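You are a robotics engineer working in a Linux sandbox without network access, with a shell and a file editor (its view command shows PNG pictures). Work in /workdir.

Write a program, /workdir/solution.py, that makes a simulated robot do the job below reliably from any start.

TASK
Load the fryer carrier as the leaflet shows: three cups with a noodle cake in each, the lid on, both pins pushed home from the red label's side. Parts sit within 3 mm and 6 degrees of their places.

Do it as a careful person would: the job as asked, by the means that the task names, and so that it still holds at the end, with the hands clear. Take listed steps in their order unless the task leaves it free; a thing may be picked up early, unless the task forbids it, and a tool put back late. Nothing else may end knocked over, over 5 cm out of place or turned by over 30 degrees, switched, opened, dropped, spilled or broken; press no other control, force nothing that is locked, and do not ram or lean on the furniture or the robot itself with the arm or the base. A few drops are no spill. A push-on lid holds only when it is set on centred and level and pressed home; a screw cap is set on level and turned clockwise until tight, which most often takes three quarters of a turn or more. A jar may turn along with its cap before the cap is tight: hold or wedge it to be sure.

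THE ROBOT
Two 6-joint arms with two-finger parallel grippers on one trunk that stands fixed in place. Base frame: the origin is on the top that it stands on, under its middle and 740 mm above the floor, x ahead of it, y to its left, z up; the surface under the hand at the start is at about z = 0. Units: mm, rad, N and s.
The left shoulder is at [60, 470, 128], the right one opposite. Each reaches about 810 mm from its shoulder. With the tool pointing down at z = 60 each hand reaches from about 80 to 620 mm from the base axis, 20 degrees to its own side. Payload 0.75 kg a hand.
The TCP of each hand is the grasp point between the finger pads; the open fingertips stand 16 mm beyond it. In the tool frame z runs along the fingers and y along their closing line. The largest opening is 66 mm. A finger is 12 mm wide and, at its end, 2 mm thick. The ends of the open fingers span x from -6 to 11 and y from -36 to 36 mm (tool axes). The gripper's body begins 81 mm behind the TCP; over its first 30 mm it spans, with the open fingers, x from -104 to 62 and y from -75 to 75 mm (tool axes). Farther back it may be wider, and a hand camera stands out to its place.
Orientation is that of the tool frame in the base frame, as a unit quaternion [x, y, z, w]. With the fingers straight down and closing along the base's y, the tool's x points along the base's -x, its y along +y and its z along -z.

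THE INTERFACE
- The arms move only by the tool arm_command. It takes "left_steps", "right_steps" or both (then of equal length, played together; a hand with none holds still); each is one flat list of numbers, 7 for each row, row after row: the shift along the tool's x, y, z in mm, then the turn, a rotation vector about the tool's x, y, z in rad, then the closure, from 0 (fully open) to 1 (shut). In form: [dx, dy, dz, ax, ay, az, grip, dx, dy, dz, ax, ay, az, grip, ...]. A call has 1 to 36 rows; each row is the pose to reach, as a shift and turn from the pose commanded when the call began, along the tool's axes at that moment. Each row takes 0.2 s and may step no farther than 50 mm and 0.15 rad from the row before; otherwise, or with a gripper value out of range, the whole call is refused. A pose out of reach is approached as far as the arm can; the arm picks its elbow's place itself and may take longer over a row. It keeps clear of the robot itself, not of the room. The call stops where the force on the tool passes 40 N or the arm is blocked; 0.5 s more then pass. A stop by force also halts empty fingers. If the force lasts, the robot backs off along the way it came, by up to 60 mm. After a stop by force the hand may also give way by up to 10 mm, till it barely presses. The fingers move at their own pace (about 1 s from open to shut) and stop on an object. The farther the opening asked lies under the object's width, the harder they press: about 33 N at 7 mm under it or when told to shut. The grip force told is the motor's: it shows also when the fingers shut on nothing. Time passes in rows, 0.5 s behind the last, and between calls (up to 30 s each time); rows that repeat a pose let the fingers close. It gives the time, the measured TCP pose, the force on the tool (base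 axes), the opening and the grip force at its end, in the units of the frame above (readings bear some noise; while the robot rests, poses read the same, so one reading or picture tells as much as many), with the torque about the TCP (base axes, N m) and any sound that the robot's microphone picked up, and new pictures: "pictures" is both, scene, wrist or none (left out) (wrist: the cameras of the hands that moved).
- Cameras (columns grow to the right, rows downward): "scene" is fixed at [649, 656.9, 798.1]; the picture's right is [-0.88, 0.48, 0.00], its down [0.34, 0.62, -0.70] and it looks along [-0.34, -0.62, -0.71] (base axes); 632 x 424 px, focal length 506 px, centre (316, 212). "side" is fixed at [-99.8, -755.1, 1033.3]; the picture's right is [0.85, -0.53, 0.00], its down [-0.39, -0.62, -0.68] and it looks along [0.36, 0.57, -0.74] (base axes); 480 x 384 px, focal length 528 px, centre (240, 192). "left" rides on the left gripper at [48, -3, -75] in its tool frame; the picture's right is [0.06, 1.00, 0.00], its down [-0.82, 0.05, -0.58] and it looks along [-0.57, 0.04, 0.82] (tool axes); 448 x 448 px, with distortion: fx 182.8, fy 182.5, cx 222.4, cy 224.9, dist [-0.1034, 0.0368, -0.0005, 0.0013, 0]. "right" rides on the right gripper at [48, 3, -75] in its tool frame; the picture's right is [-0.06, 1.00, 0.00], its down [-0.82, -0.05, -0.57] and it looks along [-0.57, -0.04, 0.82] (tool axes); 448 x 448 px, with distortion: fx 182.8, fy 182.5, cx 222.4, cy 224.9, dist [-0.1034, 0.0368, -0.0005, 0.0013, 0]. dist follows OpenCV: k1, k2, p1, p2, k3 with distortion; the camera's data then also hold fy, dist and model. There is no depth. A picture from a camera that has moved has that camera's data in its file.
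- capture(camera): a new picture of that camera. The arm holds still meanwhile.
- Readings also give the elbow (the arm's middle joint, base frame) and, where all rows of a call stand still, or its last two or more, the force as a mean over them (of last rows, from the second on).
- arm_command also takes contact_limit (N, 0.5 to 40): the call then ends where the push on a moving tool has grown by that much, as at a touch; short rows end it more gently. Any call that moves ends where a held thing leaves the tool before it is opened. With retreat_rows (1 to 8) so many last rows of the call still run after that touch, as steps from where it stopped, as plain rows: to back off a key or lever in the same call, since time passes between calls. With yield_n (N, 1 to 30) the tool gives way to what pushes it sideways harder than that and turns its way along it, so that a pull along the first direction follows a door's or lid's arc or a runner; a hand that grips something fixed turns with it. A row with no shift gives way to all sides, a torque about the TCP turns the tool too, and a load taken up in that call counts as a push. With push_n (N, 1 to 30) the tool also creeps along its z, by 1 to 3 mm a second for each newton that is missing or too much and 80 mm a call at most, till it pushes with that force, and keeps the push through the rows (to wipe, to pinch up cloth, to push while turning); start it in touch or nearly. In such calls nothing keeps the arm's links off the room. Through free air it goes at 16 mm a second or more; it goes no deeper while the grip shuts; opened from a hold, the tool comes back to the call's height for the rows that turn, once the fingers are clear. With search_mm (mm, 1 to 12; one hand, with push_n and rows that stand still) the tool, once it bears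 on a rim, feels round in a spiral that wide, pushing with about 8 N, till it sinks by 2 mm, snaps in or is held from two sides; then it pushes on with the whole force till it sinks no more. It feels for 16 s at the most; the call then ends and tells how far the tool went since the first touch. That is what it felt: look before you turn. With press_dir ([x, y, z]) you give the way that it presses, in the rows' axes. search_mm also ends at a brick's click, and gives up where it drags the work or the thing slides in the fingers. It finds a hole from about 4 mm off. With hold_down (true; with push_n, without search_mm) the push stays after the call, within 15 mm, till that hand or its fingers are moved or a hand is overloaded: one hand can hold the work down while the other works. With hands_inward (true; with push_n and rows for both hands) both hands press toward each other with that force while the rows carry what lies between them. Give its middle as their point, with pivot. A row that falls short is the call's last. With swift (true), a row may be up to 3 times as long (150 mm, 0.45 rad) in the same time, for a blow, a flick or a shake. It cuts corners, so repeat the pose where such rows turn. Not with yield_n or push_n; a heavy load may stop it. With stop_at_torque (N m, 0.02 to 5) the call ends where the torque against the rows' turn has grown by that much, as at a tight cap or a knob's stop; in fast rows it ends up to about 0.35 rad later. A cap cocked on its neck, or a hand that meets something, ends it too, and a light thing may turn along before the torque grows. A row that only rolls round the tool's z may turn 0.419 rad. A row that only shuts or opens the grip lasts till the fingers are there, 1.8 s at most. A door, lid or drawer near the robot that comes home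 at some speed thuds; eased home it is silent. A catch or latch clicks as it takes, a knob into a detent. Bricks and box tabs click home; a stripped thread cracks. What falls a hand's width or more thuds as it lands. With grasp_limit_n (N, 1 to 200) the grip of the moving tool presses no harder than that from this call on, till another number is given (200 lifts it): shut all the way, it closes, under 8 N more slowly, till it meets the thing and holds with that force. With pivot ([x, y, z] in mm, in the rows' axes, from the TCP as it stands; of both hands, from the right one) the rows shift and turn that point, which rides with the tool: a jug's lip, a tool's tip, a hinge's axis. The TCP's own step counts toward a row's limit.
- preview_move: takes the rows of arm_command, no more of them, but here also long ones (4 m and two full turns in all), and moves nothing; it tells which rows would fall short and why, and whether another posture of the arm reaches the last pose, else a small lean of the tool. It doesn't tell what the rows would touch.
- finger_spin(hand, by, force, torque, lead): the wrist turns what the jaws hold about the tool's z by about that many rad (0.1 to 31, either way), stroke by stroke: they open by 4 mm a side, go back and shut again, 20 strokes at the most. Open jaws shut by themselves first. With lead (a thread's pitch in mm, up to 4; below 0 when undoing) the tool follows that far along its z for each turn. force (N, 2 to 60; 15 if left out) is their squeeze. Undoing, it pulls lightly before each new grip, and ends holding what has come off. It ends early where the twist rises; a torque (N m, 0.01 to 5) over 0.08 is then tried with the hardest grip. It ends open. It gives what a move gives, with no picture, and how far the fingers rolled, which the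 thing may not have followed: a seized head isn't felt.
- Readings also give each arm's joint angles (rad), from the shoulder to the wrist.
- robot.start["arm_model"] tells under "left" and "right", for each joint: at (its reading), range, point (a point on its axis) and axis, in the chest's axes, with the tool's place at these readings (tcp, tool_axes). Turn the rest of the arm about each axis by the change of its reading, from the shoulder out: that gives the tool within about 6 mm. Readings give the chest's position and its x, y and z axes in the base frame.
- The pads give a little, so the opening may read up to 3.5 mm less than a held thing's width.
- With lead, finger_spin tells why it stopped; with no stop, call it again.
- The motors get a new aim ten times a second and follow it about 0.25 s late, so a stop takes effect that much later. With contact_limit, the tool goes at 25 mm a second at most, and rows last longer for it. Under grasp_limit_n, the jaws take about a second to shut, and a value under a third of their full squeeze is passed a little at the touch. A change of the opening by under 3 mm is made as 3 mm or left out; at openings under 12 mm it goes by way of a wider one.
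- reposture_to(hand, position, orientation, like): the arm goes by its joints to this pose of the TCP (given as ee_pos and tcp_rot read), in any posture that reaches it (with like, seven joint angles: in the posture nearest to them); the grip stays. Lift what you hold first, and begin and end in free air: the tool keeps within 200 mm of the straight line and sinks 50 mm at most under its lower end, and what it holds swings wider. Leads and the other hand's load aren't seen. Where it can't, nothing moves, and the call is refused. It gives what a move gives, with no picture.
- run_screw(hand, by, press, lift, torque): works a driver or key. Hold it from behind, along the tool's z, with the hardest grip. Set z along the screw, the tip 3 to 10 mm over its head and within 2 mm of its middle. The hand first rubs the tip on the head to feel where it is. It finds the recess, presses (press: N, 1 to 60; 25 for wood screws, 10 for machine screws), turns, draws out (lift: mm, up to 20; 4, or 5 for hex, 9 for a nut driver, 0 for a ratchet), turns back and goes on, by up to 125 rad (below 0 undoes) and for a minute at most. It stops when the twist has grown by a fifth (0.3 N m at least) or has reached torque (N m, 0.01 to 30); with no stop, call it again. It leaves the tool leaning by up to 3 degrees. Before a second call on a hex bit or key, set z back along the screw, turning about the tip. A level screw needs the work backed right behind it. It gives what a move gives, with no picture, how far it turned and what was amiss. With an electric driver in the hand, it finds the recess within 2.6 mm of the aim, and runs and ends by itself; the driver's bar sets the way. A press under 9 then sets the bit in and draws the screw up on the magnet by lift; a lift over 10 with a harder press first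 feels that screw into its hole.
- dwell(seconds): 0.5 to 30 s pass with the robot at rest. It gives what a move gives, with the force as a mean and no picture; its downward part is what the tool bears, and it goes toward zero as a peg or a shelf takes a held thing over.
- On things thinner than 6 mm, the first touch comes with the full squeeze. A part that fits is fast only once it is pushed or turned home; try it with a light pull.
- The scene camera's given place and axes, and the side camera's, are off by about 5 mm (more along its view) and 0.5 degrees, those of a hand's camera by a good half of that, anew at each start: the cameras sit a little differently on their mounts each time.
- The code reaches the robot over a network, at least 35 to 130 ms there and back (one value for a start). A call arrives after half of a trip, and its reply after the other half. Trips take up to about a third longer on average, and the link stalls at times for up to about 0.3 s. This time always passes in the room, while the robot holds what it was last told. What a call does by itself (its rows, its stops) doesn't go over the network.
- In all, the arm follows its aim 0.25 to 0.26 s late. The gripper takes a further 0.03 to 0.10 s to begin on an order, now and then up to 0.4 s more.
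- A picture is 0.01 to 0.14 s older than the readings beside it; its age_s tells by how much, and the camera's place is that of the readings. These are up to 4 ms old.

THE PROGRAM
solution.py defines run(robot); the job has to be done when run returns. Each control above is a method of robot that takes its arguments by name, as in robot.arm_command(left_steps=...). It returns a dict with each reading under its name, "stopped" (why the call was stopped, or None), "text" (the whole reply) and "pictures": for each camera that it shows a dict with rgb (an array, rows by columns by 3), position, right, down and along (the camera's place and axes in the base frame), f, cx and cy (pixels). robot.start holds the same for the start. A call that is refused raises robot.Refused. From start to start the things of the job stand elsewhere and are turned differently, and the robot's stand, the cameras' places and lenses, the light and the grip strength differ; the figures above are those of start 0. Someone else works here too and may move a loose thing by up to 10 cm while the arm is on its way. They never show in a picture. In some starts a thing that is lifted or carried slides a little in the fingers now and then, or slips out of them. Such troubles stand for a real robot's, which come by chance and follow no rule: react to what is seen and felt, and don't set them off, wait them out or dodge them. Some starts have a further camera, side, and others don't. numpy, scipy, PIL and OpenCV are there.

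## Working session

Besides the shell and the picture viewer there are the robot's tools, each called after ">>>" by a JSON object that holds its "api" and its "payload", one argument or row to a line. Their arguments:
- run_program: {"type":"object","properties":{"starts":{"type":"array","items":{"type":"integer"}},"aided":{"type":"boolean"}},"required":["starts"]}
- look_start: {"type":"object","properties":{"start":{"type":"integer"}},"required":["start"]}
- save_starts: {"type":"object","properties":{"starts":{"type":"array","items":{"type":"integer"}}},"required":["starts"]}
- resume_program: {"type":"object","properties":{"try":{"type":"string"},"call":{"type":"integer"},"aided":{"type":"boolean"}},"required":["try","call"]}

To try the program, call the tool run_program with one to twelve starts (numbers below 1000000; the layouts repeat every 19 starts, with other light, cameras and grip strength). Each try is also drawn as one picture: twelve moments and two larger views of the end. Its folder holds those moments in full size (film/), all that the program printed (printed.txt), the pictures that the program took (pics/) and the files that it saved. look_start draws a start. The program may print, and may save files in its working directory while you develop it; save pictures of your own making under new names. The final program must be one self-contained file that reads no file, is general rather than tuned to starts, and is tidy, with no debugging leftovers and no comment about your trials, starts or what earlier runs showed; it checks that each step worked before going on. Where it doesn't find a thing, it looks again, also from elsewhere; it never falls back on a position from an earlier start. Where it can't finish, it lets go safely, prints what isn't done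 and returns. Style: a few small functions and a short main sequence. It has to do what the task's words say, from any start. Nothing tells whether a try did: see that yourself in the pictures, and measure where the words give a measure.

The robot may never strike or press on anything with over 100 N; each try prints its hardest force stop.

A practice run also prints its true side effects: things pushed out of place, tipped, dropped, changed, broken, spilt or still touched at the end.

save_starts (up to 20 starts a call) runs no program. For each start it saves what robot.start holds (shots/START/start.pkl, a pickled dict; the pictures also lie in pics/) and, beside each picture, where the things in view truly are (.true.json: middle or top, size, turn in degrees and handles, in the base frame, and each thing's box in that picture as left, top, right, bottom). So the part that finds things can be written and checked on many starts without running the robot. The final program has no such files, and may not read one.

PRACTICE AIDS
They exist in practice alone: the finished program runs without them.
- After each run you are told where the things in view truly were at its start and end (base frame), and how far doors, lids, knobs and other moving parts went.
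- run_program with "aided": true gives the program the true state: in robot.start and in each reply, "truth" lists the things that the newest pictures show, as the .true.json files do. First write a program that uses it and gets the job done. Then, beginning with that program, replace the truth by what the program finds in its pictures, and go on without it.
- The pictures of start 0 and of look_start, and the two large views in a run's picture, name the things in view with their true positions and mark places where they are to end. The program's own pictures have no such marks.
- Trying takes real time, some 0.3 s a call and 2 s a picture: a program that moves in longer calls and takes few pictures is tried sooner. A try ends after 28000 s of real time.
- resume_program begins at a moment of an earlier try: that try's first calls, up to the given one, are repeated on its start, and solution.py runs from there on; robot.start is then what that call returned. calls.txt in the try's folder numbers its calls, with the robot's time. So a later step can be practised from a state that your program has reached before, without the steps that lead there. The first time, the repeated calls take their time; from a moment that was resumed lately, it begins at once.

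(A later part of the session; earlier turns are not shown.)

```bash
cd /workdir && cat src/p0_geometry.py src/p1_shapes.py src/p2_view.py src/p3_belief.py
```

```text
"""Load the fryer carrier: three cups, a cake in each, the lid, both pins.

Every part is a wire model that is fitted to the edges in the pictures. The fits feed one
Kalman filter, which holds the parts' places and the errors of the arms and their cameras.
Units are mm and rad; poses are 4 x 4 matrices.
"""
import collections
import contextlib
import copy
import functools
import itertools

import cv2
import numpy as np
from numpy.linalg import inv, norm
from scipy.ndimage import maximum_filter
from scipy.spatial.distance import cdist
from scipy.spatial.transform import Rotation

RANDOM = np.random.default_rng(0)


class Setback(Exception):
    """A step did not work out."""


def cheapest(options):
    """The option with the lowest cost, which is its first item."""
    return min(options, key=lambda option: option[0], default=(np.inf, None))


# ---------------------------------------------------------------- poses

def frame(shift=(0, 0, 0), turn=(0, 0, 0)):
    pose = np.eye(4)
    pose[:3, :3] = cv2.Rodrigues(np.array(turn, float))[0]
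    pose[:3, 3] = shift
    return pose


def flat(x, y, z=0, yaw=0):
    return frame((x, y, z), (0, 0, yaw))


def twist(step):
    return frame(step[:3], step[3:])


def turn_of(pose):
    return Rotation.from_matrix(pose[:3, :3]).as_rotvec()


def step_of(pose):
    return np.r_[pose[:3, 3], turn_of(pose)]


def gap_between(pose, start):
    """Shift and turn from start to pose, in the outer frame's axes."""
    return np.r_[pose[:3, 3] - start[:3, 3], turn_of(pose @ inv(start))]


def carry(pose, points):
    return np.asarray(points) @ pose[:3, :3].T + pose[:3, 3]


def raised(pose, height):
    return flat(0, 0, height) @ pose


def yaw_of(pose):
    return np.arctan2(pose[1, 0], pose[0, 0])


def spread(shift, degrees):
    """Covariance of a pose that is unsure by so many mm and degrees along and about each axis."""
    return np.diag(np.r_[np.broadcast_to(shift, 3), np.radians(np.broadcast_to(degrees, 3))] ** 2)


def moved_spread(pose, cov):
    """A covariance of steps in a thing's own frame, as one of steps in the outer frame."""
    turn = pose[:3, :3]
    change = np.block([[turn, np.cross(pose[:3, 3], turn.T).T], [np.zeros((3, 3)), turn]])
    return change @ cov @ change.T


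def hand_down(point, yaw, pitch=0):
    """Fingers down at a point, the camera looking along yaw, the tips swung forward by pitch."""
    return flat(*point, yaw) @ frame(turn=(0, np.pi - pitch, 0))


# ---------------------------------------------------------------- shapes
# An outline is an array of short strokes: the middle of each, then its direction times its length.

WELLS, POSTS = (-68, 0, 68), (-112, 112)
FLOOR, DECK, POST_TOP, HOLE = 7.6, 23, 79.4, 67.5
CUP_HEIGHT, CAKE_HEIGHT, PIN_HEAD, PIN_TIP, DISH_FLOOR = 46, 36, 12, 46, 4
CAKE_SEAT, RIM, SHANK = FLOOR + 3.5, FLOOR + CUP_HEIGHT, PIN_TIP - PIN_HEAD
FINGER = np.array([(15.4, 20.9, -23.4), (8.4, 0.27, 16.1), (-1.55, 0.07, 15.4), (-27, 7.1, -53.9)])


def path(corners, stroke=3.0):
    parts = []
    for a, b in itertools.pairwise(np.array(corners, float)):
        count = max(1, round(norm(b - a) / stroke))
        middles = a + np.outer((np.arange(count) + 0.5) / count, b - a)
        parts.append(np.c_[middles, np.tile((b - a) / count, (count, 1))])
    return np.vstack(parts)


def rectangle(x, y, z, half_x, half_y, stroke=3.0):
    signs = ((1, 1), (1, -1), (-1, -1), (-1, 1), (1, 1))
    return path([(x + a * half_x, y + b * half_y, z) for a, b in signs], stroke)


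def circle(centre, radius, axis=(0, 0, 1), count=56):
    u = np.cross(axis, (0, 1, 0)) / norm(axis)
    v = np.cross(axis, u) / norm(axis)
    angle = np.arange(count)[:, None] * 2 * np.pi / count
    return np.c_[centre + radius * (np.cos(angle) * u + np.sin(angle) * v),
                 2 * np.pi * radius / count * (np.cos(angle) * v - np.sin(angle) * u)]


def flanks(a, b, radius, eye, end_radius=None):
    """The two lines that bound a rod as seen from eye."""
    a, b = np.array(a, float), np.array(b, float)
    axis = (b - a) / norm(b - a)
    toward = eye - a - axis * ((eye - a) @ axis)
    cos = min(radius / norm(toward), 0.99)
    toward /= norm(toward)
    sides = [cos * toward + s * np.sqrt(1 - cos ** 2) * np.cross(axis, toward) for s in (-1, 1)]
    return np.vstack([path([a + radius * s, b + (end_radius or radius) * s], 2.5) for s in sides])


def rod(a, b, radius, eye):
    parts = [flanks(a, b, radius, eye)]
    for end, outward in ((a, np.subtract(a, b)), (b, np.subtract(b, a))):
        rim = circle(np.array(end), radius, outward, round(2 * radius))
        sight = eye - rim[:, :3]
        parts.append(rim[(sight @ outward > 0) | ((sight * (rim[:, :3] - end)).sum(1) > 0)])
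    return np.vstack(parts)


def block(x, y, half_x, half_y, low, high):
    return (x - half_x, y - half_y, low), (x + half_x, y + half_y, high)


def drum(radius, low, high, x=0, y=0):
    return [block(x, y, radius * np.cos(a), radius * np.sin(a), low, high) for a in (0.3, 0.62, 0.95, 1.27)]


def hidden(points, eye, blocks, margin):
    """Which points have one of the blocks, grown by margin, between them and the eye."""
    blocks = np.array(blocks, float)[:, :, None]
    sight = eye - points + 1e-9
    a, b = (blocks[:, 0] - margin - points) / sight, (blocks[:, 1] + margin - points) / sight
    enter, leave = np.minimum(a, b).max(2), np.maximum(a, b).min(2)
    return ((leave > np.maximum(enter, 0)) & (enter < 1)).any(0)


def distance_to(points, blocks, axes=3):
    """How far each point lies from the nearest block; with two axes, as seen from above."""
    points, blocks = points[:, :axes], np.array(blocks, float)[:, :, None, :axes]
    beyond = np.maximum(blocks[:, 0] - points, points - blocks[:, 1])
    return (norm(np.maximum(beyond, 0), axis=2) + np.minimum(beyond.max(2), 0)).min(0)


def corners_of(blocks, spacing=35):
    grids = [itertools.product(*[np.linspace(a, b, int((b - a) / spacing) + 2) for a, b in zip(*one)])
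             for one in blocks]
    return np.array([point for grid in grids for point in grid])


def unhidden(outline, eye, blocks):
    return outline[~hidden(outline[:, :3], eye, blocks, -0.15)]


CARRIER_BODY = [block(0, 0, 42, 130, FLOOR - 3, FLOOR), block(0, 0, 42, 104.2, FLOOR, DECK),
                *[block(0, y, 8, 8, FLOOR, POST_TOP - 4.2) for y in POSTS],
                *[block(0, y, 5.1, 5.1, FLOOR, POST_TOP) for y in POSTS]]
CARRIER_HANDLE = [block(80, 0, 38, 42, 10, 35), block(133, 0, 22, 12, 27, 67), block(170, 0, 20, 12, 48, 86)]
KNOB = [block(0, 0, 7.7, 28.7, 4, 31)]
HAND_BODY = corners_of([((-104, -75, -111), (62, 75, -81)), ((30, -22, -95), (70, 22, -65))], 22)
HAND = [block(0, 0, 12, 25, -20, 16), block(0, 0, 28, 45, -81, -20), block(0, 0, 65, 75, -220, -81)]


def carrier_outline(eye):
    """x runs from the label's side to the handle, y along the wells."""
    plate = rectangle(0, 0, FLOOR, 42, 130)
    parts = [plate[abs(plate[:, 1]) > 104], rectangle(0, 0, DECK, 42, 104.2),
             rod((116.4, 0, 38), (183.3, 0, 75.7), 12.1, eye)]
    parts += [circle(np.array((0, y, DECK)), 28.6) for y in WELLS]
    for y in POSTS:
        side = np.sign(y)
        parts += [rectangle(0, y, POST_TOP, 5.1, 5.1, 2), rectangle(0, y, POST_TOP - 4.2, 8, 8, 2),
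                  flanks((42, 40 * side, 13), (73.5, 40 * side, 13), 2, eye),
                  flanks((73.5, 40 * side, 13), (116.4, 12 * side, 38), 2, eye)]
        for x in (-8, 8):
            parts.append(circle(np.array((x, y, HOLE)), 3.3, (1, 0, 0), 14))
            parts += [path([(x, y + d, FLOOR), (x, y + d, POST_TOP - 4.2)]) for d in (-8, 8)]
    return unhidden(np.vstack(parts), eye, CARRIER_BODY)


def facing(ring, eye):
    return (ring[:, :2] * (eye[:2] - ring[:, :2])).sum(1) > 0


def cup_outline(eye):
    rim, foot = circle(np.array((0, 0, CUP_HEIGHT)), 28.1), circle(np.array((0, 0, 1.5)), 27.3)
    parts = [rim[facing(rim, eye) | (eye[2] > CUP_HEIGHT)], foot[facing(foot, eye) | (eye[2] < 0)]]
    if eye[2] > CUP_HEIGHT + 5:
        floor = circle(np.array((0, 0, 3.5)), 24.8)
        through_top = floor[:, :2] + (eye[:2] - floor[:, :2]) * (CUP_HEIGHT - 3.5) / (eye[2] - 3.5)
        parts += [circle(np.array((0, 0, CUP_HEIGHT)), 25.8), floor[norm(through_top, axis=1) < 24.5]]
    if norm(eye[:2]) > 35:
        parts.append(flanks((0, 0, 3), (0, 0, 42), 28.1, eye))
    return np.vstack(parts)


def cake_outline(eye):
    """Only what bounds the cake against its ground: it has no sharp edges of its own."""
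    top, foot = circle(np.array((0, 0, 32)), 23), circle(np.array((0, 0, 2.5)), 21)
    near = facing(top, eye)
    sides = [flanks((0, 0, 2.5), (0, 0, 32), 21, eye, 23)] if near.any() else []
    return np.vstack([top[near != (eye[2] > 32)], foot[near != (eye[2] < 2.5)], *sides])


def lid_outline(eye):
    """y runs along the lid."""
    parts = [rectangle(0, 0, 4, 31.9, 129), rectangle(0, 0, 4, 24.6, 93.8), rectangle(0, 0, 31, 7.7, 28.7, 2),
             rectangle(0, 0, 5.5, 7.7, 28.7, 2), *[rectangle(0, y, 4, 9, 9, 2) for y in POSTS]]
    parts += [path([(x, y, 5.5), (x, y, 31)]) for x in (-7.7, 7.7) for y in (-28.7, 28.7)]
    return unhidden(np.vstack(parts), eye, KNOB)


def pin_outline(eye):
    """x runs from the middle of the eight-sided head to the tip."""
    angle = np.pi / 8 + np.arange(9) * np.pi / 4
    corner = 9.6 * np.c_[0 * angle, np.cos(angle), np.sin(angle)]
    shown = ((eye - corner[:8]) * (corner[:8] + corner[1:])).sum(1) > 0
    half = np.array((PIN_HEAD - 0.3, 0, 0))
    shank = np.vstack([flanks(half, (PIN_TIP - 5, 0, 0), 2.7, eye),
                       flanks((PIN_TIP - 5, 0, 0), (PIN_TIP, 0, 0), 2.7, eye, 0.8),
                       path([(PIN_TIP, -0.8, 0), (PIN_TIP, 0.8, 0)])])
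    parts = [unhidden(shank, eye, [block(0, 0, PIN_HEAD, 8, -8, 8)])]
    for k in range(8):
        if shown[k] or shown[k - 1]:
            parts.append(path([corner[k] - half, corner[k] + half], 2.5))
        parts += [path(corner[k:k + 2] + s * half, 2.5) for s in (-1, 1) if shown[k] != (s * eye[0] > PIN_HEAD)]
    return np.vstack(parts)


def dish_outline(eye):
    return rectangle(0, 0, 16, 124, 94, 6)


def leaflet_outline(eye):
    return path([(-96, -210, 0), (-96, 210, 0), (39, 210, 265), (39, -210, 265), (-96, -210, 0)], 8)


def finger_outline(gap):
    ridge, tip, heel, root = FINGER
    one = path([0.6 * ridge + 0.4 * tip, tip, heel, 0.15 * heel + 0.85 * root], 1.5) + (0, gap / 2, 0, 0, 0, 0)
    return np.vstack([one, one * (1, -1, 1, 1, -1, 1)])


@functools.cache
def hand_points(gap):
    """Points on the outside of the gripper, in its tool frame."""
    ridge, tip, heel, root = FINGER
    rims = path([(27, 30, -50), ridge, (11, 2.5, 16), (-6, 2.5, 16), (-12, 20, -23), (-27, 30, -54)], 8)
    one = np.vstack([rims, path([(25, 7, -45), tip, heel, root], 8)])[:, :3] + (0, gap / 2, 0)
    return np.vstack([one, one * (1, -1, 1), HAND_BODY])


class Kind:
    """A sort of thing. It looks the same at so many turns round its upright; mark is a point of its colour."""

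    def __init__(self, name, outline, blocks, turns, mark=(0, 0, 0), colour=None, rest=0.0):
        self.name, self.outline, self.blocks, self.turns = name, outline, blocks, turns
        self.mark, self.colour, self.rest = np.array(mark, float), colour, rest
        self.layer = "yellow" if outline is cake_outline else "plain"
        self.points = corners_of(blocks)
        self.radius = norm(self.points, axis=1).max()

    def resting(self, tilt=0.0):
        """Its pose on the table; a round thing may be tilted onto its side or its top, a pin onto its head."""
        if not tilt:
            return flat(0, 0, self.rest)
        if self is PIN:
            return frame((0, 0, PIN_HEAD), (0, -tilt, 0))
        half, radius = self.points[:, 2].max() / 2, norm(self.points[:, :2], axis=1).max()
        return frame((0, 0, radius if tilt == LYING else half), (0, tilt, 0)) @ flat(0, 0, -half)

    def yaws(self, tilt, spacing):
        """Turns round the upright in which it looks different."""
        turns = 1 if tilt == LYING else self.turns
        return np.arange(0, 2 * np.pi / turns, spacing) if turns < ROUND else [0]


ROUND, LYING = 24, np.pi / 2
CARRIER = Kind("carrier", carrier_outline, CARRIER_BODY + CARRIER_HANDLE, 1, (150, 0, 57), "red")
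CUP = Kind("cup", cup_outline, drum(28, 0, CUP_HEIGHT), ROUND, (0, 0, 23))
CAKE = Kind("cake", cake_outline, drum(22.5, 0, CAKE_HEIGHT), ROUND, (0, 0, 18), "yellow")
LID = Kind("lid", lid_outline, KNOB + [block(0, 0, 32, 129, 0, 4)], 2, (0, 0, 22), "red")
PIN = Kind("pin", pin_outline, [block(0, 0, PIN_HEAD, 9, -9, 9), block(29, 0, 17, 2.7, -2.7, 2.7)], 1,
           colour="yellow", rest=9)
DISH = Kind("dish", dish_outline, [block(0, 0, 125, 95, 0, 3), *[block(x, 0, 3, 95, 0, 16) for x in (-122, 122)],
                                   *[block(0, y, 125, 3, 0, 16) for y in (-92, 92)]], 2)
LEAFLET = Kind("leaflet", leaflet_outline,
               [block(z / 3.9, 0, 96 - z / 3.9, 210, z, z + 27) for z in range(0, 260, 27)], 1)

# ---------------------------------------------------------------- pictures

GOOD = 0.5


def given_pose(picture):
    pose = np.eye(4)
    pose[:3] = np.array([picture[key] for key in ("right", "down", "along", "position")]).T
    return twist(step_of(pose))


def white_balance(picture):
    """Gains that turn the table, the greenest of what a camera sees on its plane, into a set grey."""
    view = View(picture)
    points = carry(inv(view.given), [(x, y, 0) for x in range(100, 550, 10) for y in range(-450, 450, 10)])
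    cells = view.cells(points[view.shows(points)])
    greenness = -view.lab()[cells][:, 1]
    return 165 / np.median(picture["rgb"][cells][greenness >= np.percentile(greenness, 60)], axis=0)


def score_of(support, lengths, slopes):
    """The share of an outline that lies on edges; less where hardly any edge stops it from sliding some way."""
    share = support @ lengths / lengths.sum()
    held, whole = (slopes.T * lengths * support) @ slopes, (slopes.T * lengths) @ slopes
    slack = 0.002 * np.trace(whole) * np.eye(3)
    return min(share, np.linalg.eigvals(inv(whole + slack) @ (held + share * slack)).real.min() + 0.27)


class View:
    """One picture, and fits of outlines to its edges. Poses here are in the camera's frame."""

    def __init__(self, picture, arm=None, gains=1.0, hands=()):
        self.picture, self.arm, self.hands, self.given = picture, arm, hands, given_pose(picture)
        self.size = np.array(picture["rgb"].shape[1::-1])
        self.gains = gains / max(np.max(gains), 1)
        self.joints = arm.joints if arm else None
        self.masked = self.finger_mask() if arm else np.zeros(self.size[::-1], bool)

    def camera(self, state=None):
        return self.arm.tool(self.joints, state) @ self.arm.mount(state) if self.arm else self.given

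    def project(self, points):
        lens = self.picture
        depth = np.maximum(points[..., 2], 1)
        x, y = points[..., 0] / depth, points[..., 1] / depth
        k1, k2, p1, p2 = (float(k) for k in lens.get("dist", np.zeros(5))[:4])
        r = np.minimum(x * x + y * y, 6)
        bulge = 1 + k1 * r + k2 * r * r
        u = lens["f"] * (x * bulge + 2 * p1 * x * y + p2 * (r + 2 * x * x)) + lens["cx"]
        v = lens.get("fy", lens["f"]) * (y * bulge + 2 * p2 * x * y + p1 * (r + 2 * y * y)) + lens["cy"]
        return np.stack([u, v], -1)

    def cells(self, points):
        """Rows and columns of the points' pixels; what is outside lands on the border."""
        pixel = np.clip(self.project(points) + 0.5, 0, self.size - 1).astype(int)
        return pixel[..., 1], pixel[..., 0]

    def shows(self, points):
        pixel = self.project(points)
        inside = (points[..., 2] > 15) & (pixel > 3).all(-1) & (pixel < self.size - 4).all(-1)
        return inside & ~self.masked[self.cells(points)]

    def finger_mask(self):
        mask = np.zeros(self.size[::-1], np.uint8)
        mask[340:] = 1
        ridge, tip, heel, root = FINGER
        blade = [tip, heel, root, (10, 40, -65), 1.4 * ridge - 0.4 * tip, tip]
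        knuckle = [root, (26, 7, -42), (26, 30, -42), (28, 33, -52), (25, 50, -65), root]
        for corners, side in itertools.product((blade, knuckle), (-1, 1)):
            points = (path(corners)[:, :3] + (0, self.arm.gap / 2, 0)) * (1, side, 1)
            pixels = self.project(carry(inv(self.arm.mount()), points))
            cv2.fillPoly(mask, [np.clip(pixels, -2000, 2000).astype(np.int32)], 1)
        return cv2.dilate(mask, np.ones((9, 9), np.uint8)) > 0

    def lab(self, gains=1.0):
        return cv2.cvtColor(np.float32(self.picture["rgb"] / 255 * gains), cv2.COLOR_RGB2Lab)

    def colour(self, name):
        """From 0 to 1: how yellow, as noodles and brass are, or how red each pixel is."""
        light, a, b = cv2.split(cv2.GaussianBlur(self.lab(self.gains), (0, 0), 0.7))
        strength = b - 0.6 * abs(a - 4) if name == "yellow" else 0.5 * (a - abs(b - 0.5 * a)) - 4
        return np.clip((strength / (light + 25) - 0.025) / 0.17, 0, 1)

    @functools.lru_cache(4)
    def gradients(self, layer):
        if layer == "yellow":
            solid = cv2.morphologyEx(self.colour(layer), cv2.MORPH_CLOSE, np.ones((5, 5), np.uint8))
            image = cv2.GaussianBlur(cv2.merge([solid * 30] * 3), (0, 0), 2)
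        else:
            image = cv2.GaussianBlur(self.lab() * np.float32([1, 2, 1.2]), (0, 0), 0.6)
        return [cv2.Sobel(image, cv2.CV_32F, k, 1 - k, scale=1 / 8) for k in (1, 0)]

    @functools.lru_cache(2)
    def edges(self, layer):
        """For each pixel and each of 12 directions: how much an edge runs through it."""
        gx, gy = self.gradients(layer)
        xx, xy, yy = (cv2.GaussianBlur(g.sum(2), (0, 0), 0.7) for g in (gx * gx, gx * gy, gy * gy))
        angle, size = np.arctan2(2 * xy, xx - yy) / 2, np.sqrt(np.hypot(xx - yy, 2 * xy))
        v, u = np.indices(size.shape, np.float32)
        beside = [cv2.remap(size, u + s * np.cos(angle), v + s * np.sin(angle), cv2.INTER_LINEAR) for s in (-1, 1)]
        edge = (size >= np.maximum(*beside)) * (size > 0.7) * ~self.masked * size ** 2 / (size ** 2 + 4)
        away = angle[..., None] - np.arange(12, dtype=np.float32) * np.pi / 12
        return edge[..., None] * np.exp(5 * np.cos(2 * away) - 5)

    @functools.lru_cache(4)
    def edge_map(self, layer, blur):
        """The same for edges that run nearby, beyond mere clutter."""
        near = np.tanh(cv2.GaussianBlur(self.edges(layer), (0, 0), blur) * 3 * blur)
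        near -= 0.7 * near.mean(2, keepdims=True) + 0.1
        near[self.masked] = near[[0, -1]] = near[:, [0, -1]] = 0
        return near

    def strokes(self, pose, outline):
        """The strokes in the picture: points, pixels, normals, lengths, and how a step moves them."""
        points = carry(pose, outline[:, :3])
        pixels = self.project(points)
        along = (self.project(points + 0.05 * outline[:, 3:] @ pose[:3, :3].T) - pixels) / 0.05
        lengths = norm(along, axis=1) + 1e-9
        normals = np.c_[-along[:, 1], along[:, 0]] / lengths[:, None]
        slope = np.stack([((self.project(points + 0.05 * e) - pixels) * normals).sum(1) / 0.05
                          for e in np.eye(3)], 1)
        return points, pixels, normals, np.minimum(lengths, 6), np.c_[slope, np.cross(points, slope)]

    def edges_across(self, layer, pixels, normals, span):
        """Offsets and strengths of the edges that each normal crosses."""
        offsets = np.arange(-span, span + 0.1, 0.5)
        across = 0
        for aside in (-1.2, 0, 1.2):
            at = (pixels + aside * normals[:, ::-1] * (1, -1))[:, None] + offsets[:, None] * normals[:, None]
            gx, gy = (cv2.remap(g, at.astype(np.float32), None, cv2.INTER_CUBIC) for g in self.gradients(layer))
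            across = across + (gx * normals[:, None, :1] + gy * normals[:, None, 1:]) / 3
        size = norm(across, axis=2)
        a, b, c = size[:, :-2], size[:, 1:-1], size[:, 2:]
        peak = (b > a) & (b >= c) & (b > 0.6)
        return offsets[1:-1] + peak * (a - c) / np.minimum(a - 2 * b + c, -1e-6) / 4, peak * b ** 2 / (b ** 2 + 4)

    def rough_poses(self, outline, layer, guess, cov):
        """The best few poses of a random search around the guess."""
        outline = outline[self.shows(carry(guess, outline[:, :3]))]
        if len(outline) < 10:
            return []
        points, _, normals, _, slopes = self.strokes(guess, outline[::1 + len(outline) // 220])
        direction = np.round(np.arctan2(normals[:, 1], normals[:, 0]) / np.pi * 12).astype(int) % 12
        motion, prior = slopes.T @ slopes / len(slopes), inv(cov)

        def merit(steps, blur):
            turned = points @ Rotation.from_rotvec(steps[:, 3:]).as_matrix().transpose(0, 2, 1)
            cells = self.cells((turned + steps[:, None, :3]).astype(np.float32))
            return self.edge_map(layer, blur)[(*cells, direction)].mean(1) - 0.004 * (steps @ prior * steps).sum(1)

        steps, seeds = RANDOM.multivariate_normal(np.zeros(6), cov, 3000), [np.zeros(6)]
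        for step in steps[np.argsort(-merit(steps, 4))[:300]]:
            if len(seeds) < 12 and all((step - seed) @ motion @ (step - seed) > 9 for seed in seeds):
                seeds.append(step)
        seeds = np.array(seeds)
        for blur in (4, 4, 2.5, 2.5, 2.5, 1.5, 1.5, 1.5):
            scatter = np.linalg.cholesky(inv(motion * 8 / blur ** 2 + 4 * prior))
            trials = seeds[:, None] + RANDOM.normal(size=(len(seeds), 50, 6)) @ scatter.T
            trials[:, 0] = seeds
            merits = merit(trials.reshape(-1, 6), blur).reshape(len(seeds), -1)
            seeds = trials[np.arange(len(seeds)), merits.argmax(1)]
        return [twist(seeds[k]) @ guess for k in np.argsort(-merits.max(1))[:3]]

    def polish(self, outline_at, layer, pose, guess, cov):
        fit, prior = Fit(guess), inv(cov)
        ragged = 2.2 * self.picture["f"] / norm(guess[:3, 3]) if layer == "yellow" else 0
        for blur in np.hypot((2, 1.4, 1, 0.8, 0.8), ragged):
            outline = outline_at(pose)
            outline = outline[self.shows(carry(pose, outline[:, :3]))]
            if len(outline) < 10:
                return Fit(guess)
            _, pixels, normals, lengths, slopes = self.strokes(pose, outline)
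            offsets, strengths = self.edges_across(layer, pixels, normals, int(3 * blur + 2))
            step, so_far = np.zeros(6), step_of(pose @ inv(guess))
            for _ in range(6):
                pull = strengths * np.exp(-0.5 * ((offsets - (slopes @ step)[:, None]) / blur) ** 2)
                total = pull.sum(1) + 1e-9
                support = total / (total + 0.25)
                weighed = slopes.T * support * lengths / (20 * blur ** 2)
                fit.information, evidence = weighed @ slopes, weighed @ ((pull * offsets).sum(1) / total)
                step = np.linalg.solve(4 * fit.information + prior, 4 * evidence - prior @ so_far)
            pose = twist(step) @ pose
        so_far = step_of(pose @ inv(guess))
        fit.pose, fit.evidence = pose, evidence - fit.information @ step
        fit.length, fit.score = lengths.sum(), score_of(support, lengths, slopes[:, :3])
        fit.merit = fit.score - 0.004 * so_far @ prior @ so_far
        return fit

    def fit(self, outline_at, layer, guess, cov):
        """Fit an outline, given as a function of the pose, near a guess of known covariance."""
        starts = [guess] + self.rough_poses(outline_at(guess), layer, guess, cov)
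        return max((self.polish(outline_at, layer, pose, guess, cov) for pose in starts), key=lambda f: f.merit)


class Fit:
    """A fitted pose, the share of the outline that lies on edges, and what the edges tell of the pose."""

    def __init__(self, pose):
        self.pose, self.score, self.merit, self.length = pose, 0.0, -1.0, 0.0
        self.information, self.evidence = np.zeros((6, 6)), np.zeros(6)

    def __bool__(self):
        return bool(self.score > GOOD and self.length > 35)

    @property
    def mostly_hidden(self):
        return self.length < 60


# ---------------------------------------------------------------- what is known

class Belief:
    """A Kalman filter over the errors of the arms and the places of the things."""

    def __init__(self):
        self.state, self.cov = np.zeros(0), np.zeros((0, 0))

    def add(self, mean, deviation):
        slot = len(self.state) + np.arange(len(mean))
        self.state, self.cov = np.r_[self.state, mean], np.pad(self.cov, (0, len(mean)))
        self.loosen(slot, deviation)
        return slot

    def loosen(self, slot, deviation):
        self.cov[slot, slot] += np.square(deviation)

    def reset(self, slot, mean):
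        self.state[slot] = mean
        self.cov[slot] = self.cov[:, slot] = 0

    def slopes(self, seen, slots, state):
        """How the pose that seen(state) predicts moves with the state."""
        back, slopes = inv(seen(state)), np.zeros((6, len(state)))
        for k in slots:
            slopes[:, k] = step_of(seen(state + 1e-3 * (np.arange(len(state)) == k)) @ back) / 1e-3
        return slopes

    def expected_spread(self, seen, slots, noise):
        slopes = self.slopes(seen, slots, self.state)
        return slopes @ self.cov @ slopes.T + noise

    def learn(self, seen, slots, noise, fit):
        state = self.state
        for _ in range(3):
            slopes = self.slopes(seen, slots, state)
            expected = slopes @ self.cov @ slopes.T + noise
            surprise = step_of(fit.pose @ inv(seen(state))) + slopes @ (state - self.state)
            gain = self.cov @ slopes.T @ inv(fit.information @ expected + np.eye(6))
            state = self.state + gain @ (fit.information @ surprise + fit.evidence)
        cov = self.cov - gain @ fit.information @ slopes @ self.cov
        self.state, self.cov = state, (cov + cov.T) / 2


class Thing:
    """A thing that rests on its own, rides in a hand, or sits in the carrier."""

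    def __init__(self, belief, kind):
        self.belief, self.kind = belief, kind
        self.slot = belief.add(np.zeros(3), np.zeros(3))
        self.found, self.holder, self.seat = False, None, None
        self.tilt, self.ground, self.dropped = 0.0, 0.0, False

    def put(self, spot, shift, degrees, tilt=0.0):
        """Take it to rest at a spot, which is a level pose on its ground."""
        self.found, self.holder, self.tilt, self.ground = True, None, tilt, spot[2, 3]
        self.belief.reset(self.slot, (*spot[:2, 3], yaw_of(spot)))
        self.loosen(shift, degrees)

    def loosen(self, shift, degrees):
        self.belief.loosen(self.slot, (shift, shift, np.radians(degrees) * (len(self.kind.yaws(self.tilt, 1)) > 1)))

    def attach(self, holder, seat):
        self.found, self.holder, self.seat = True, holder, seat

    def lose(self, dropped=False):
        """Forget where it is. A small thing that was dropped may be tipped over."""
        self.found, self.holder = False, None
        self.dropped |= dropped and self.kind in (CUP, CAKE, PIN)

    def spot(self, state=None):
        x, y, yaw = (self.belief.state if state is None else state)[self.slot]
        return flat(x, y, self.ground, yaw)

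    def pose(self, state=None):
        return self.holder.pose() @ self.seat if self.holder else self.spot(state) @ self.kind.resting(self.tilt)
```

```bash
cd /workdir && cat src/p4_arm.py src/p5_cell.py src/p6_search.py
```

```text
# ---------------------------------------------------------------- arms

JOINTS = [0, 1, 3, 4, 5, 6]
STRETCH = 585
OPEN = 66.0


class Arm:
    """Kinematics with the learnt errors, and moves that allow for the joints' friction."""

    def __init__(self, cell, side):
        self.cell, self.side, self.belief = cell, side, cell.belief
        model, chest = cell.reply["arm_model"][side], np.array(cell.reply["chest position"])
        self.zero = np.array(model["at"])[JOINTS]
        self.limits = np.array(model["range"])[JOINTS] + (0.1, -0.1)
        self.pivots = np.array(model["point"])[JOINTS] + chest
        self.axes = np.array([axis / norm(axis) for axis in np.array(model["axis"])[JOINTS]])
        self.rest = frame(model["tcp"] + chest, turn_of(np.array(model["tool_axes"]).T))
        self.shoulder, self.wrist_length = self.pivots[1], norm(self.rest[:3, 3] - self.pivots[4])
        self.given_mount = inv(self.chain(self.joints)[0]) @ given_pose(cell.reply["pictures"][side])
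        degrees = np.radians([1, 1.2, 1.2, 3, 3, 3] + [0.35] * 6 + [0.4] * 3)
        self.slot = self.belief.add(np.zeros(21), np.r_[degrees, 3, 3, 3, np.radians([0.3] * 3)])
        self.play, self.opening, self.load, self.bracing = np.zeros(6), OPEN, None, False
        self.grasped, self.setbacks, self.troubled = None, 0, []

    @property
    def joints(self):
        return np.array(self.cell.reply[self.side + "_joint angles"])[JOINTS]

    @property
    def gap(self):
        return self.cell.reply[self.side + "_finger_gap"]

    def chain(self, joints):
        """The ideal arm's tool pose, its Jacobian, and a point on each joint's axis."""
        pose, axes, pivots = np.eye(4), [], []
        for axis, pivot, angle in zip(self.axes, self.pivots, joints - self.zero):
            axes.append(pose[:3, :3] @ axis)
            pivots.append(carry(pose, pivot))
            joint = frame(turn=axis * angle)
            joint[:3, 3] = pivot - joint[:3, :3] @ pivot
            pose = pose @ joint
        pose = pose @ self.rest
        return pose, np.vstack([np.cross(axes, pose[:3, 3] - pivots).T, np.transpose(axes)]), pivots

    def error(self, joints, state=None):
        """How far the joints truly stand from their readings: offset, scale and sag."""
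        learnt = (self.belief.state if state is None else state)[self.slot]
        error = learnt[:6] + learnt[6:12] * (joints - (1, 0.3, 1.3, 0, 1.5, 0.5))
        error[[1, 2, 4]] += learnt[12:15] * np.sin(np.cumsum(joints[[1, 2, 4]]))
        return error

    def tool(self, joints, state=None):
        return self.chain(joints + self.error(joints, state))[0]

    def pose(self):
        return self.tool(self.joints)

    def mount(self, state=None):
        return self.given_mount @ twist((self.belief.state if state is None else state)[self.slot[15:]])

    def hull(self, joints, gap):
        """Spheres around the hand and the forearm: a centre and a radius each."""
        tool, _, pivots = self.chain(joints + self.error(joints))
        hand = carry(tool, hand_points(round(gap)))
        links = path([pivots[2], pivots[4], carry(tool, (0, 0, -115))], 35)[:, :3]
        return np.vstack([np.c_[hand, np.zeros(len(hand))], np.c_[links, np.full(len(links), 42)]])

    def stretch(self, pose):
        return norm(carry(pose, (0, 0, -self.wrist_length)) - self.shoulder)

    def bearing(self, point):
        return np.arctan2(point[1] - self.shoulder[1], point[0] - self.shoulder[0])

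    def lean_into_reach(self, pose):
        """The pose with its fingers swung outward just enough to be reached."""
        bearing = self.bearing(pose[:3, 3])
        axis = np.array((np.sin(bearing), -np.cos(bearing), 0))
        for lean in np.radians(np.arange(0, 60, 0.5)):
            leaning = frame(turn=axis * lean) @ pose
            leaning[:3, 3] = pose[:3, 3]
            if self.stretch(leaning) <= STRETCH:
                return leaning
        return pose

    def solve(self, pose, near=None):
        """Joint readings that bring the tool to the pose, or None."""
        pose = self.lean_into_reach(pose)
        joints = np.array((self.bearing(pose[:3, 3]) * self.axes[0, 2], 0.2, 1.4, 0, 1.5, 0))
        if near is None:
            joints[5] = step_of(inv(self.chain(joints)[0]) @ pose)[5] * np.sign(self.chain(joints)[1][5, 5]) * -1
        else:
            joints = near + self.error(near)
        for _ in range(25):
            reached, jacobian, _ = self.chain(joints)
            step = np.linalg.solve(jacobian, gap_between(pose, reached))
            joints = joints + step * min(1, 0.4 / (abs(step).max() + 1e-12))
            if abs(step).max() < 1e-4:
                if near is None:
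                    joints[5] = (joints[5] + np.pi) % (2 * np.pi) - np.pi
                joints = joints - self.error(joints - self.error(joints))
                return joints if (joints > self.limits[:, 0]).all() and (joints < self.limits[:, 1]).all() else None
        return None

    def softness(self, joints):
        """How far the command lies beyond the joints: by their sag, and either way by their friction."""
        lever = abs(self.chain(joints)[1][2, 1]) / 300
        return np.array([(0, 15 - 17 * lever, 0, 0, -4, 0), (2.2, 6.5 + 7.5 * lever, 8, 2.5, 3.5, 3.5)]) / 1000

    def send(self, rows, **options):
        closure = float(np.clip(1 - self.opening / OPEN, 0, 1))
        numbers = [float(number) for row in rows for number in (*row, closure)]
        self.cell.moved_last = self
        self.cell.reply = self.cell.robot.arm_command(**{self.side + "_steps": numbers}, **options)
        return self.cell.reply["stopped"]

    def follow(self, course):
        """Run through joint readings, a row each."""
        while course:
            start = before = self.joints
            play, (sag, friction) = self.play, self.softness(start)
            back, rows = inv(self.chain(start + sag + play * friction)[0]), []
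            while course and len(rows) < 34 and (not rows or norm(rows[-1][3:]) < 2.4):
                joints, course = course[0], course[1:]
                play, (sag, friction) = np.clip(play + (joints - before) / 0.0012, -1, 1), self.softness(joints)
                target = step_of(back @ self.chain(joints + sag + play * friction)[0])
                last, before = rows[-1] if rows else np.zeros(6), joints
                parts = int(max(norm((target - last)[:3]) / 48, norm((target - last)[3:]) / 0.145)) + 1
                rows += list(np.linspace(last, target, parts + 1)[1:])
            stopped = self.send(rows + rows[-1:])
            moved, short = self.joints - start, (before - self.joints) / friction
            slid = (abs(moved) > 0.0025) & (moved * play > 0)
            self.play = np.clip(play + short * np.where(slid, 0.4, 1), -1, 1)
            self.belief.loosen(self.slot[:6], np.radians(0.06) * np.sqrt(abs(moved)))
            if stopped:
                self.play = np.zeros(6)
                raise Setback(f"the {self.side} arm {stopped}")

    def line_to(self, pose, pace):
        """The joint readings on the straight way to a pose, pace mm apart; None where it is out of reach."""
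        start, course = self.pose(), [self.joints]
        way = gap_between(pose, start)
        count = int(max(norm(way[:3]) / pace, norm(way[3:]) / 0.1)) + 1
        for share in np.arange(1, count + 1) / count:
            between = frame(turn=share * way[3:]) @ start
            between[:3, 3] = start[:3, 3] + share * way[:3]
            course.append(self.solve(between, course[-1]))
            if course[-1] is None:
                return None
        return course[1:]

    def slide(self, pose, pace=12.0):
        course = self.line_to(pose, pace)
        if not course:
            raise Setback("the way is out of reach")
        self.follow(course)

    def settle(self, pose, within, tries=8, point=(0, 0, 0)):
        """Go to the pose until a point of the tool is off by less than within, given along each base axis."""
        pose = self.lean_into_reach(pose)
        for _ in range(tries):
            miss = carry(pose, point) - carry(self.pose(), point)
            if norm(miss / within) < 1 and norm(gap_between(pose, self.pose())[3:]) < 0.025:
                return True
            self.slide(pose)
        return False

    def rise(self, height, pace=15.0):
        """Go up to a height: straight or, where the arm can't, by its shoulder."""
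        pose = raised(self.pose(), height - self.pose()[2, 3])
        for _ in range(3):
            if self.pose()[2, 3] < height - 12:
                by_shoulder = [self.joints - (0, 0.05 * k, 0, 0, 0, 0) for k in range(1, 5)]
                self.follow(self.line_to(pose, pace) or by_shoulder)

    def wiggle(self, radius):
        """Go round a small level circle, keeping whatever push the hand has."""
        pose, angles = self.pose(), np.linspace(0, 2 * np.pi, 10)
        poses = [flat(radius * np.cos(a), radius * np.sin(a)) @ pose for a in angles] + [pose]
        self.follow([joints for pose in poses if (joints := self.solve(pose, self.joints)) is not None])

    def set_fingers(self, opening, force=200):
        self.opening = opening
        if self.send([np.zeros(6)] * 4, grasp_limit_n=force):
            self.send([np.zeros(6)] * 3)


# ---------------------------------------------------------------- the robot and its table

CRUISE, DRAWN_IN = 165, (-0.45, 2.0, 1.59)


def fit_noise(kind, pose):
    """What a fit may be off by although the outline lies on the edges. A cake's size tells little of its distance."""
    noise = spread(0.3, 0.1) + moved_spread(pose, spread((0.1, 0.1, 0.4), (0.2, 0.2, 0.05)))
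    if kind is CAKE:
        sight = np.r_[carry(pose, (0, 0, CAKE_HEIGHT / 2)), 0, 0, 0]
        noise += 0.04 * np.outer(sight, sight) + moved_spread(pose, spread(1.0, (3, 3, 0)))
    if kind in (DISH, LEAFLET):
        noise += moved_spread(pose, spread(4, 1.5))
    return noise


def room_between(spheres, others):
    """The room between two arms' hulls, less a margin."""
    return (cdist(spheres[:, :3], others[:, :3]) - spheres[:, 3:] - others[:, 3]).min() - 15


class Cell:
    """The robot, its latest reply, and the things around it."""

    def __init__(self, robot):
        self.robot, self.reply, self.belief = robot, robot.start, Belief()
        self.arms = [Arm(self, side) for side in ("left", "right")]
        self.fixed_cameras = [name for name in ("scene", "side") if name in robot.start["pictures"]]
        self.gains = {name: white_balance(picture) for name, picture in robot.start["pictures"].items()}
        self.fixtures = drum(44, 0, 85) + drum(25, 0, 800)
        for arm in self.arms:
            self.fixtures += drum(105, 0, 22, *arm.shoulder[:2]) + drum(70, 0, 90, *arm.shoulder[:2])
        kinds = [CARRIER, LEAFLET, LID, DISH, *[CAKE] * 3, *[CUP] * 3, *[PIN] * 2]
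        self.things = [Thing(self.belief, kind) for kind in kinds]
        self.carrier, self.carrier_drawn, self.moved_last = self.things[0], False, self.arms[0]

    def known(self, kind=None):
        return [thing for thing in self.things if thing.found and kind in (None, thing.kind)
                and (thing.holder is not self.carrier or self.carrier.found)]

    def loose(self, kind):
        return [thing for thing in self.known(kind) if not thing.holder]

    def missing(self, kind):
        return [thing for thing in self.things if thing.kind is kind and not thing.found]

    def other(self, arm):
        return self.arms[arm is self.arms[0]]

    def nearest_arm(self, pose):
        return min(self.arms, key=lambda arm: norm(pose[:3, 3] - arm.shoulder))

    def capture(self, camera):
        arm = camera if isinstance(camera, Arm) else None
        name = arm.side if arm else camera
        hands = [other.pose() for other in self.arms if other is not arm]
        return View(self.robot.capture(camera=name)["pictures"][name], arm, self.gains[name], hands)

    def outline_of(self, thing, view):
        """The thing's outline as a function of its pose in the view, less what other things hide."""
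        camera = view.camera()
        others = [(inv(other.pose()) @ camera, other.kind.blocks) for other in self.known()
                  if other is not thing and other.kind is not DISH]
        others += [(inv(hand) @ camera, HAND) for hand in view.hands]

        def outline_at(pose):
            outline = thing.kind.outline(inv(pose)[:3, 3])
            for to_other, blocks in others:
                outline = outline[~hidden(carry(to_other @ pose, outline[:, :3]), to_other[:3, 3], blocks, 1.0)]
            return outline
        return outline_at

    def observe(self, view, thing, shift=4, degrees=2):
        """Fit a loose thing that may have moved by so much, and learn from the fit if it is good."""
        def seen(state):
            return inv(view.camera(state)) @ thing.pose(state)

        slots, guess = np.r_[view.arm.slot, thing.slot], seen(self.belief.state)
        noise = fit_noise(thing.kind, guess)
        still = self.belief.expected_spread(seen, slots, noise)
        moved = still + moved_spread(inv(view.camera()) @ thing.spot(), spread((shift, shift, 0), (0, 0, degrees)))
        fit = view.fit(self.outline_of(thing, view), thing.kind.layer, guess, moved)
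        if fit:
            told = fit.information @ step_of(fit.pose @ inv(guess)) + fit.evidence
            if told @ (inv(inv(moved) + fit.information) - inv(inv(still) + fit.information)) @ told > 10:
                thing.loosen(2 * shift, 2 * degrees)
            self.belief.learn(seen, slots, noise, fit)
        return fit

    def measure(self, view, thing, pose, cov):
        """Fit a thing near a pose in the base frame; returns the fitted pose and the fit."""
        camera = view.camera()
        guess = inv(camera) @ pose
        moved, noise = moved_spread(guess, cov), fit_noise(thing.kind, guess)
        fit = view.fit(self.outline_of(thing, view), thing.kind.layer, guess, moved + noise)
        step = moved @ inv(moved + noise) @ step_of(fit.pose @ inv(guess))
        return camera @ twist(step) @ guess, fit

    def clearance(self, spheres, ignore=(), axes=3):
        """The least room between some spheres and what stands on the table or sits in the carrier."""
        points, radii = spheres[:, :3], spheres[:, 3]
        rooms = [60, (distance_to(points, self.fixtures, axes) - radii).min()]
        for thing in self.known():
            local = carry(inv(thing.pose()), points)
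            near = (norm(local, axis=1) - radii).min() < thing.kind.radius + 60
            if near and thing not in ignore and thing.holder not in (*self.arms, *ignore):
                rooms.append((distance_to(local, thing.kind.blocks, axes) - radii).min())
        return min(rooms)

    def room_for(self, kind, pose, ignore=()):
        """The room around a thing's footprint."""
        points = carry(pose, kind.points)
        return self.clearance(np.c_[points, np.zeros(len(points))], ignore, 2)

    def room_on(self, arm, course):
        """The least room that the arm and its load have along a course of joint readings."""
        other, rooms = self.other(arm), []
        for joints in course:
            spheres = arm.hull(joints, arm.gap)
            if arm.load:
                load = carry(arm.tool(joints) @ arm.load.seat, arm.load.kind.points)
                spheres = np.vstack([spheres, np.c_[load, np.zeros(len(load))]])
            rooms += [self.clearance(spheres), room_between(spheres, other.hull(other.joints, other.gap))]
        return min(rooms)

    def travel(self, arm, pose):
        """Go over the things to a pose high above the table, drawing in as far as the way needs."""
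        arm.rise(CRUISE - 10, 25)
        start, goal = arm.joints, arm.solve(pose)
        if goal is None:
            raise Setback("a place is out of reach")
        sweep = abs(goal - start)
        count = int(max(sweep[:3].max() / 0.06, (sweep[5] + sweep[0]) / 0.11, sweep.max() / 0.11)) + 2
        shares = (1 - np.cos(np.arange(1, count + 1) / count * np.pi)) / 2
        enough = min(20, self.room_on(arm, [start, goal]) - 3)
        options = []
        for draw_in in (min(0.3, 0.3 * sweep[0]), 0.5, 0.8, 1):
            course = [start + share * (goal - start) for share in shares]
            for joints, share in zip(course, shares):
                joints[[1, 2, 4]] += draw_in * np.sin(np.pi * share) * (DRAWN_IN - joints[[1, 2, 4]])
            options.append((self.room_on(arm, course[::2]), course))
            if options[-1][0] > enough:
                break
        arm.follow(max(options, key=lambda option: option[0])[1])

    def park(self, arm):
        pose = hand_down((arm.shoulder[0] + 250, arm.shoulder[1], 230), 0)
        if norm(gap_between(pose, arm.pose())[:3]) > 40:
            self.travel(arm, pose)

    def go_above(self, arm, pose):
        """Bring the arm over a pose, with the other arm out of the way unless it holds the carrier."""
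        if not self.other(arm).bracing:
            self.park(self.other(arm))
        self.travel(arm, raised(pose, max(CRUISE - pose[2, 3], 0)))


def find_fingers(cell, arm, view):
    """Learn where the camera sits on the hand from the fingers' outline."""
    def seen(state):
        return inv(arm.mount(state))

    view.masked[:] = False
    outline, noise = finger_outline(arm.gap), spread(0.3, 0.02)
    cov = cell.belief.expected_spread(seen, arm.slot, noise)
    fit = view.fit(lambda pose: outline, "plain", seen(None), cov)
    if fit.score > 0.65:
        cell.belief.learn(seen, arm.slot, noise, fit)
    return fit.score > 0.65


# ---------------------------------------------------------------- finding things

# Bearing from the left shoulder, radius and pitch; the right arm mirrors them.
LOOKOUTS = [(bearing, 220, 0.05) for bearing in (-0.05, -0.7, -1.35, -2.0)] \
    + [(bearing, 400, 0.25) for bearing in (-1.25, -0.85, -0.45, -0.05)]
# Back from a thing, aside of it, height, heading and pitch.
VANTAGES = ((30, 0, 200, 0, 0), (10, 30, 150, 1.2, 0), (10, -30, 150, -1.2, 0), (110, 0, 145, 0, 0.3),
            (50, 0, 145, 0.4, -0.1))
ALL_ROUND = [(75 * np.cos(heading), -75 * np.sin(heading), 145, heading, 0) for heading in np.linspace(-2.1, 2.1, 5)]
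PARTS = (CARRIER, LID, CAKE, CUP, PIN)


def look_around(cell):
    """Pictures of the whole table, from places that differ a little each time."""
    views = []
    for arm in cell.arms:
        for bearing, radius, pitch in LOOKOUTS + RANDOM.uniform(-1, 1, (len(LOOKOUTS), 3)) * (0.06, 10, 0.03):
            facing = flat(*arm.shoulder[:2], 0, bearing * np.sign(arm.shoulder[1]))
            cell.go_above(arm, facing @ hand_down((radius, 0, 310), RANDOM.uniform(-0.2, 0.2), pitch))
            views.append(cell.capture(arm))
        cell.park(arm)
    return views + [cell.capture(name) for name in cell.fixed_cameras]


def edge_support(view, kind, tilt, marks, yaws, step):
    """How well the kind's outline lies on edges, for each yaw and each place of its mark on a grid."""
    back, outline = inv(view.camera()), kind.outline(2000 * kind.resting(tilt)[2, :3])
    outline = outline[np.linspace(0, len(outline) - 1, 48).astype(int)]
    marks = np.float32(carry(back, marks))
    chosen = view.shows(marks)
    if kind.colour:
        coloured = ~chosen | (view.colour(kind.colour)[view.cells(marks)] > 0.6)
        patches = cv2.connectedComponents(np.uint8(np.pad(coloured, 1, constant_values=True)))[1]
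        chosen &= coloured & (np.bincount(patches.ravel())[patches[1:-1, 1:-1]] * step ** 2 < 8000)
    support = np.zeros((len(yaws), *chosen.shape), np.float32)
    edges = view.edge_map(kind.layer, 2.5 if step < 6 else 4)
    batches = np.array_split(np.argwhere(chosen), 1 + chosen.sum() // 3000)
    for (k, yaw), batch in itertools.product(enumerate(yaws), batches):
        turn = (back @ flat(0, 0, 0, yaw) @ kind.resting(tilt))[:3, :3].T
        points = marks[*batch.T, None] + np.float32((outline[:, :3] - kind.mark) @ turn)
        along = view.project(points + np.float32(outline[:, 3:] @ turn)) - view.project(points)
        direction = np.round(np.arctan2(along[..., 0], -along[..., 1]) / np.pi * 12).astype(int) % 12
        support[k, *batch.T] = edges[*view.cells(points), direction].mean(1)
    return np.maximum(support, 0) ** 2


def likely_spots(views, kind, tilt):
    """Rough spots on the table, first those that the views together speak for most."""
    step, mark = np.clip(kind.radius / 14, 4, 16), carry(kind.resting(tilt), kind.mark)
    marks = np.mgrid[-200:760:step, -620:620:step, :1][..., 0].T + (0, 0, mark[2])
    yaws = np.arange(12) * np.pi / 12 if tilt else kind.yaws(0, 1.2 * step / kind.radius)
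    supports = (edge_support(view, kind, tilt, marks, yaws, step) for view in views)
    total = sum(maximum_filter(support, (1, 3, 3)) + 0.3 * support for support in supports)
    while total.max() > 0.01:
        k, *cell = np.unravel_index(total.argmax(), total.shape)
        yield flat(*marks[*cell, :2], 0, yaws[k]) @ flat(*-mark[:2])
        total[:, norm(marks - marks[*cell], axis=2) < 10 + kind.radius / 3] = 0


def shown_length(view, thing):
    """How many pixels of a thing's outline a view shows; much less where it cuts the outline off."""
    local = inv(view.camera()) @ thing.pose()
    points, _, _, lengths, _ = view.strokes(local, thing.kind.outline(inv(local)[:3, 3]))
    shown = view.shows(points)
    return lengths @ shown * shown.mean() ** 2


def clearest(cell, views, thing):
    lengths = {view: shown_length(view, thing) for view in views if view.arm}
    least = max(40, 0.3 * max(lengths.values(), default=0))
    clear = sorted((view for view in lengths if lengths[view] > least), key=lengths.get, reverse=True)
    return [view for arm in cell.arms for view in [view for view in clear if view.arm is arm][:3 + 2 * thing.dropped]]


def is_bare(cell, thing, spot):
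    """Whether the thing could be at the spot without being inside another."""
    together = [other for other in cell.things if {other.kind, thing.kind} == {CAKE, DISH}]
    return cell.room_for(thing.kind, spot, [thing, *together]) > -10


def confirm(cell, views, thing, spot):
    """Take the thing to be near the spot if the hands' clearest views agree; True if they leave no doubt.

    One that fell may have tipped over.
    """
    before, options = copy.deepcopy(vars(cell.belief)), []
    in_dish = any((abs((inv(dish.pose()) @ spot)[:2, 3]) < (122, 92)).all() for dish in cell.known(DISH))
    spot = flat(*spot[:2, 3], DISH_FLOOR * in_dish, yaw_of(spot))
    thing.put(spot, 0, 0)
    views = clearest(cell, views, thing)
    for tilt, yaw in [(0, 0)] + [(LYING, k * np.pi / 6) for k in range(6)] * thing.dropped:
        thing.put(spot @ flat(0, 0, 0, yaw), 8 + thing.kind.radius / 20, 12 if tilt else 5, tilt)
        fits = [cell.observe(view, thing, 2, 1) for view in views]
        if sum(map(bool, fits)) > 0.4 * len(fits) and is_bare(cell, thing, thing.spot()):
            on_edges, length = sum(fit.score * fit.length for fit in fits), sum(fit.length for fit in fits)
            options.append((0.55 * length - on_edges, tilt, on_edges > GOOD * length + 40, dict(vars(cell.belief))))
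        vars(cell.belief).update(copy.deepcopy(before))
    if not options:
        thing.lose()
        return False
    _, thing.tilt, sure, learnt = cheapest(options)
    vars(cell.belief).update(learnt)
    return sure


def looks_open(view, cup, end):
    """1 where an end of the cup shows the shiny inside, -1 where it shows the even mesh, 0 where it isn't seen."""
    face = inv(view.camera()) @ cup.pose() @ frame((0, 0, CUP_HEIGHT / 2), (0, end, 0)) @ flat(0, 0, CUP_HEIGHT / 2)
    eye, grid = inv(face)[:3, 3], np.mgrid[-24:25, -24:25, :1][..., 0].T
    points, inside = carry(face, grid), norm(grid, axis=2) < 21
    if not (0.25 < eye[2] / norm(eye) < 0.98 and view.shows(points[inside]).all()):
        return 0
    light = cv2.GaussianBlur(view.lab()[..., 0][view.cells(points)], (0, 0), 2.5)[inside]
    return np.clip(2 * np.log(light.std() / light.mean() / 0.07 + 1e-9), -1, 1)


def examine(cell, thing):
    """Make sure of a thing from close by, and of which end of a fallen cup is the open one."""
    arm = cell.nearest_arm(thing.pose())
    views = [cell.capture(arm) for _ in visit(cell, arm, thing, ALL_ROUND if thing.dropped else VANTAGES)]
    if not confirm(cell, views, thing, thing.spot()):
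        thing.lose()
    elif thing.dropped and thing.kind is CUP:
        if sum(looks_open(view, thing, 0) - looks_open(view, thing, np.pi) for view in views) < 0:
            thing.put(thing.spot() @ flat(0, 0, 0, np.pi), 2, 3, np.pi - thing.tilt)


def identify(cell, views, kinds):
    """Find the missing things of these kinds in the views."""
    for kind, tilt in itertools.product(kinds, (0, LYING)):
        spots, spare_tries = likely_spots(views, kind, tilt), 4
        for thing in [thing for thing in cell.missing(kind) if thing.dropped or not tilt]:
            while spare_tries and not thing.found and (spot := next(spots, None)) is not None:
                if is_bare(cell, thing, spot):
                    if not confirm(cell, views, thing, spot) and thing.found:
                        examine(cell, thing)
                    spare_tries -= not thing.found


def search(cell, views, kinds):
    """Look, and look again from elsewhere, for the missing things of these kinds; returns the last views."""
    identify(cell, views, kinds if views else ())
    for again in (False, True):
        missing = [thing for kind in kinds for thing in cell.missing(kind)]
        for thing in missing:
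            thing.lose(dropped=again)
        if missing:
            identify(cell, views := look_around(cell), kinds)
    if not cell.carrier.found:
        raise Setback("the carrier is not found")
    return views


def visit(cell, arm, thing, vantages=VANTAGES):
    """Take the hand to places that show a thing from several sides, and yield at each."""
    for back, aside, height, heading, pitch in vantages:
        centre = thing.pose()[:3, 3]
        radius = max(min(norm((centre - arm.shoulder)[:2]), 570) - back, 170)
        facing = flat(*arm.shoulder[:2], 0, arm.bearing(centre))
        for dodge in ((0, 0), (0, 50), (0, -50), (-40, 80), (-40, -80), (0, 120), (0, -120)):
            pose = facing @ flat(*dodge) @ hand_down((radius, aside, height), heading, pitch)
            joints = arm.solve(pose)
            if joints is not None and cell.clearance(arm.hull(joints, OPEN)) > 25:
                cell.park(cell.other(arm))
                cell.travel(arm, pose)
                yield
                break


def calibrate(cell, arm):
    """Learn the arm's errors by looking at the carrier from several sides."""
    seen = [bool(cell.observe(cell.capture(arm), cell.carrier, 1, 0.5)) for _ in visit(cell, arm, cell.carrier)]
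    if sum(seen) < 3 or not any(seen[-2:]):
        cell.carrier.lose()
        raise Setback("the carrier is not seen well")
```

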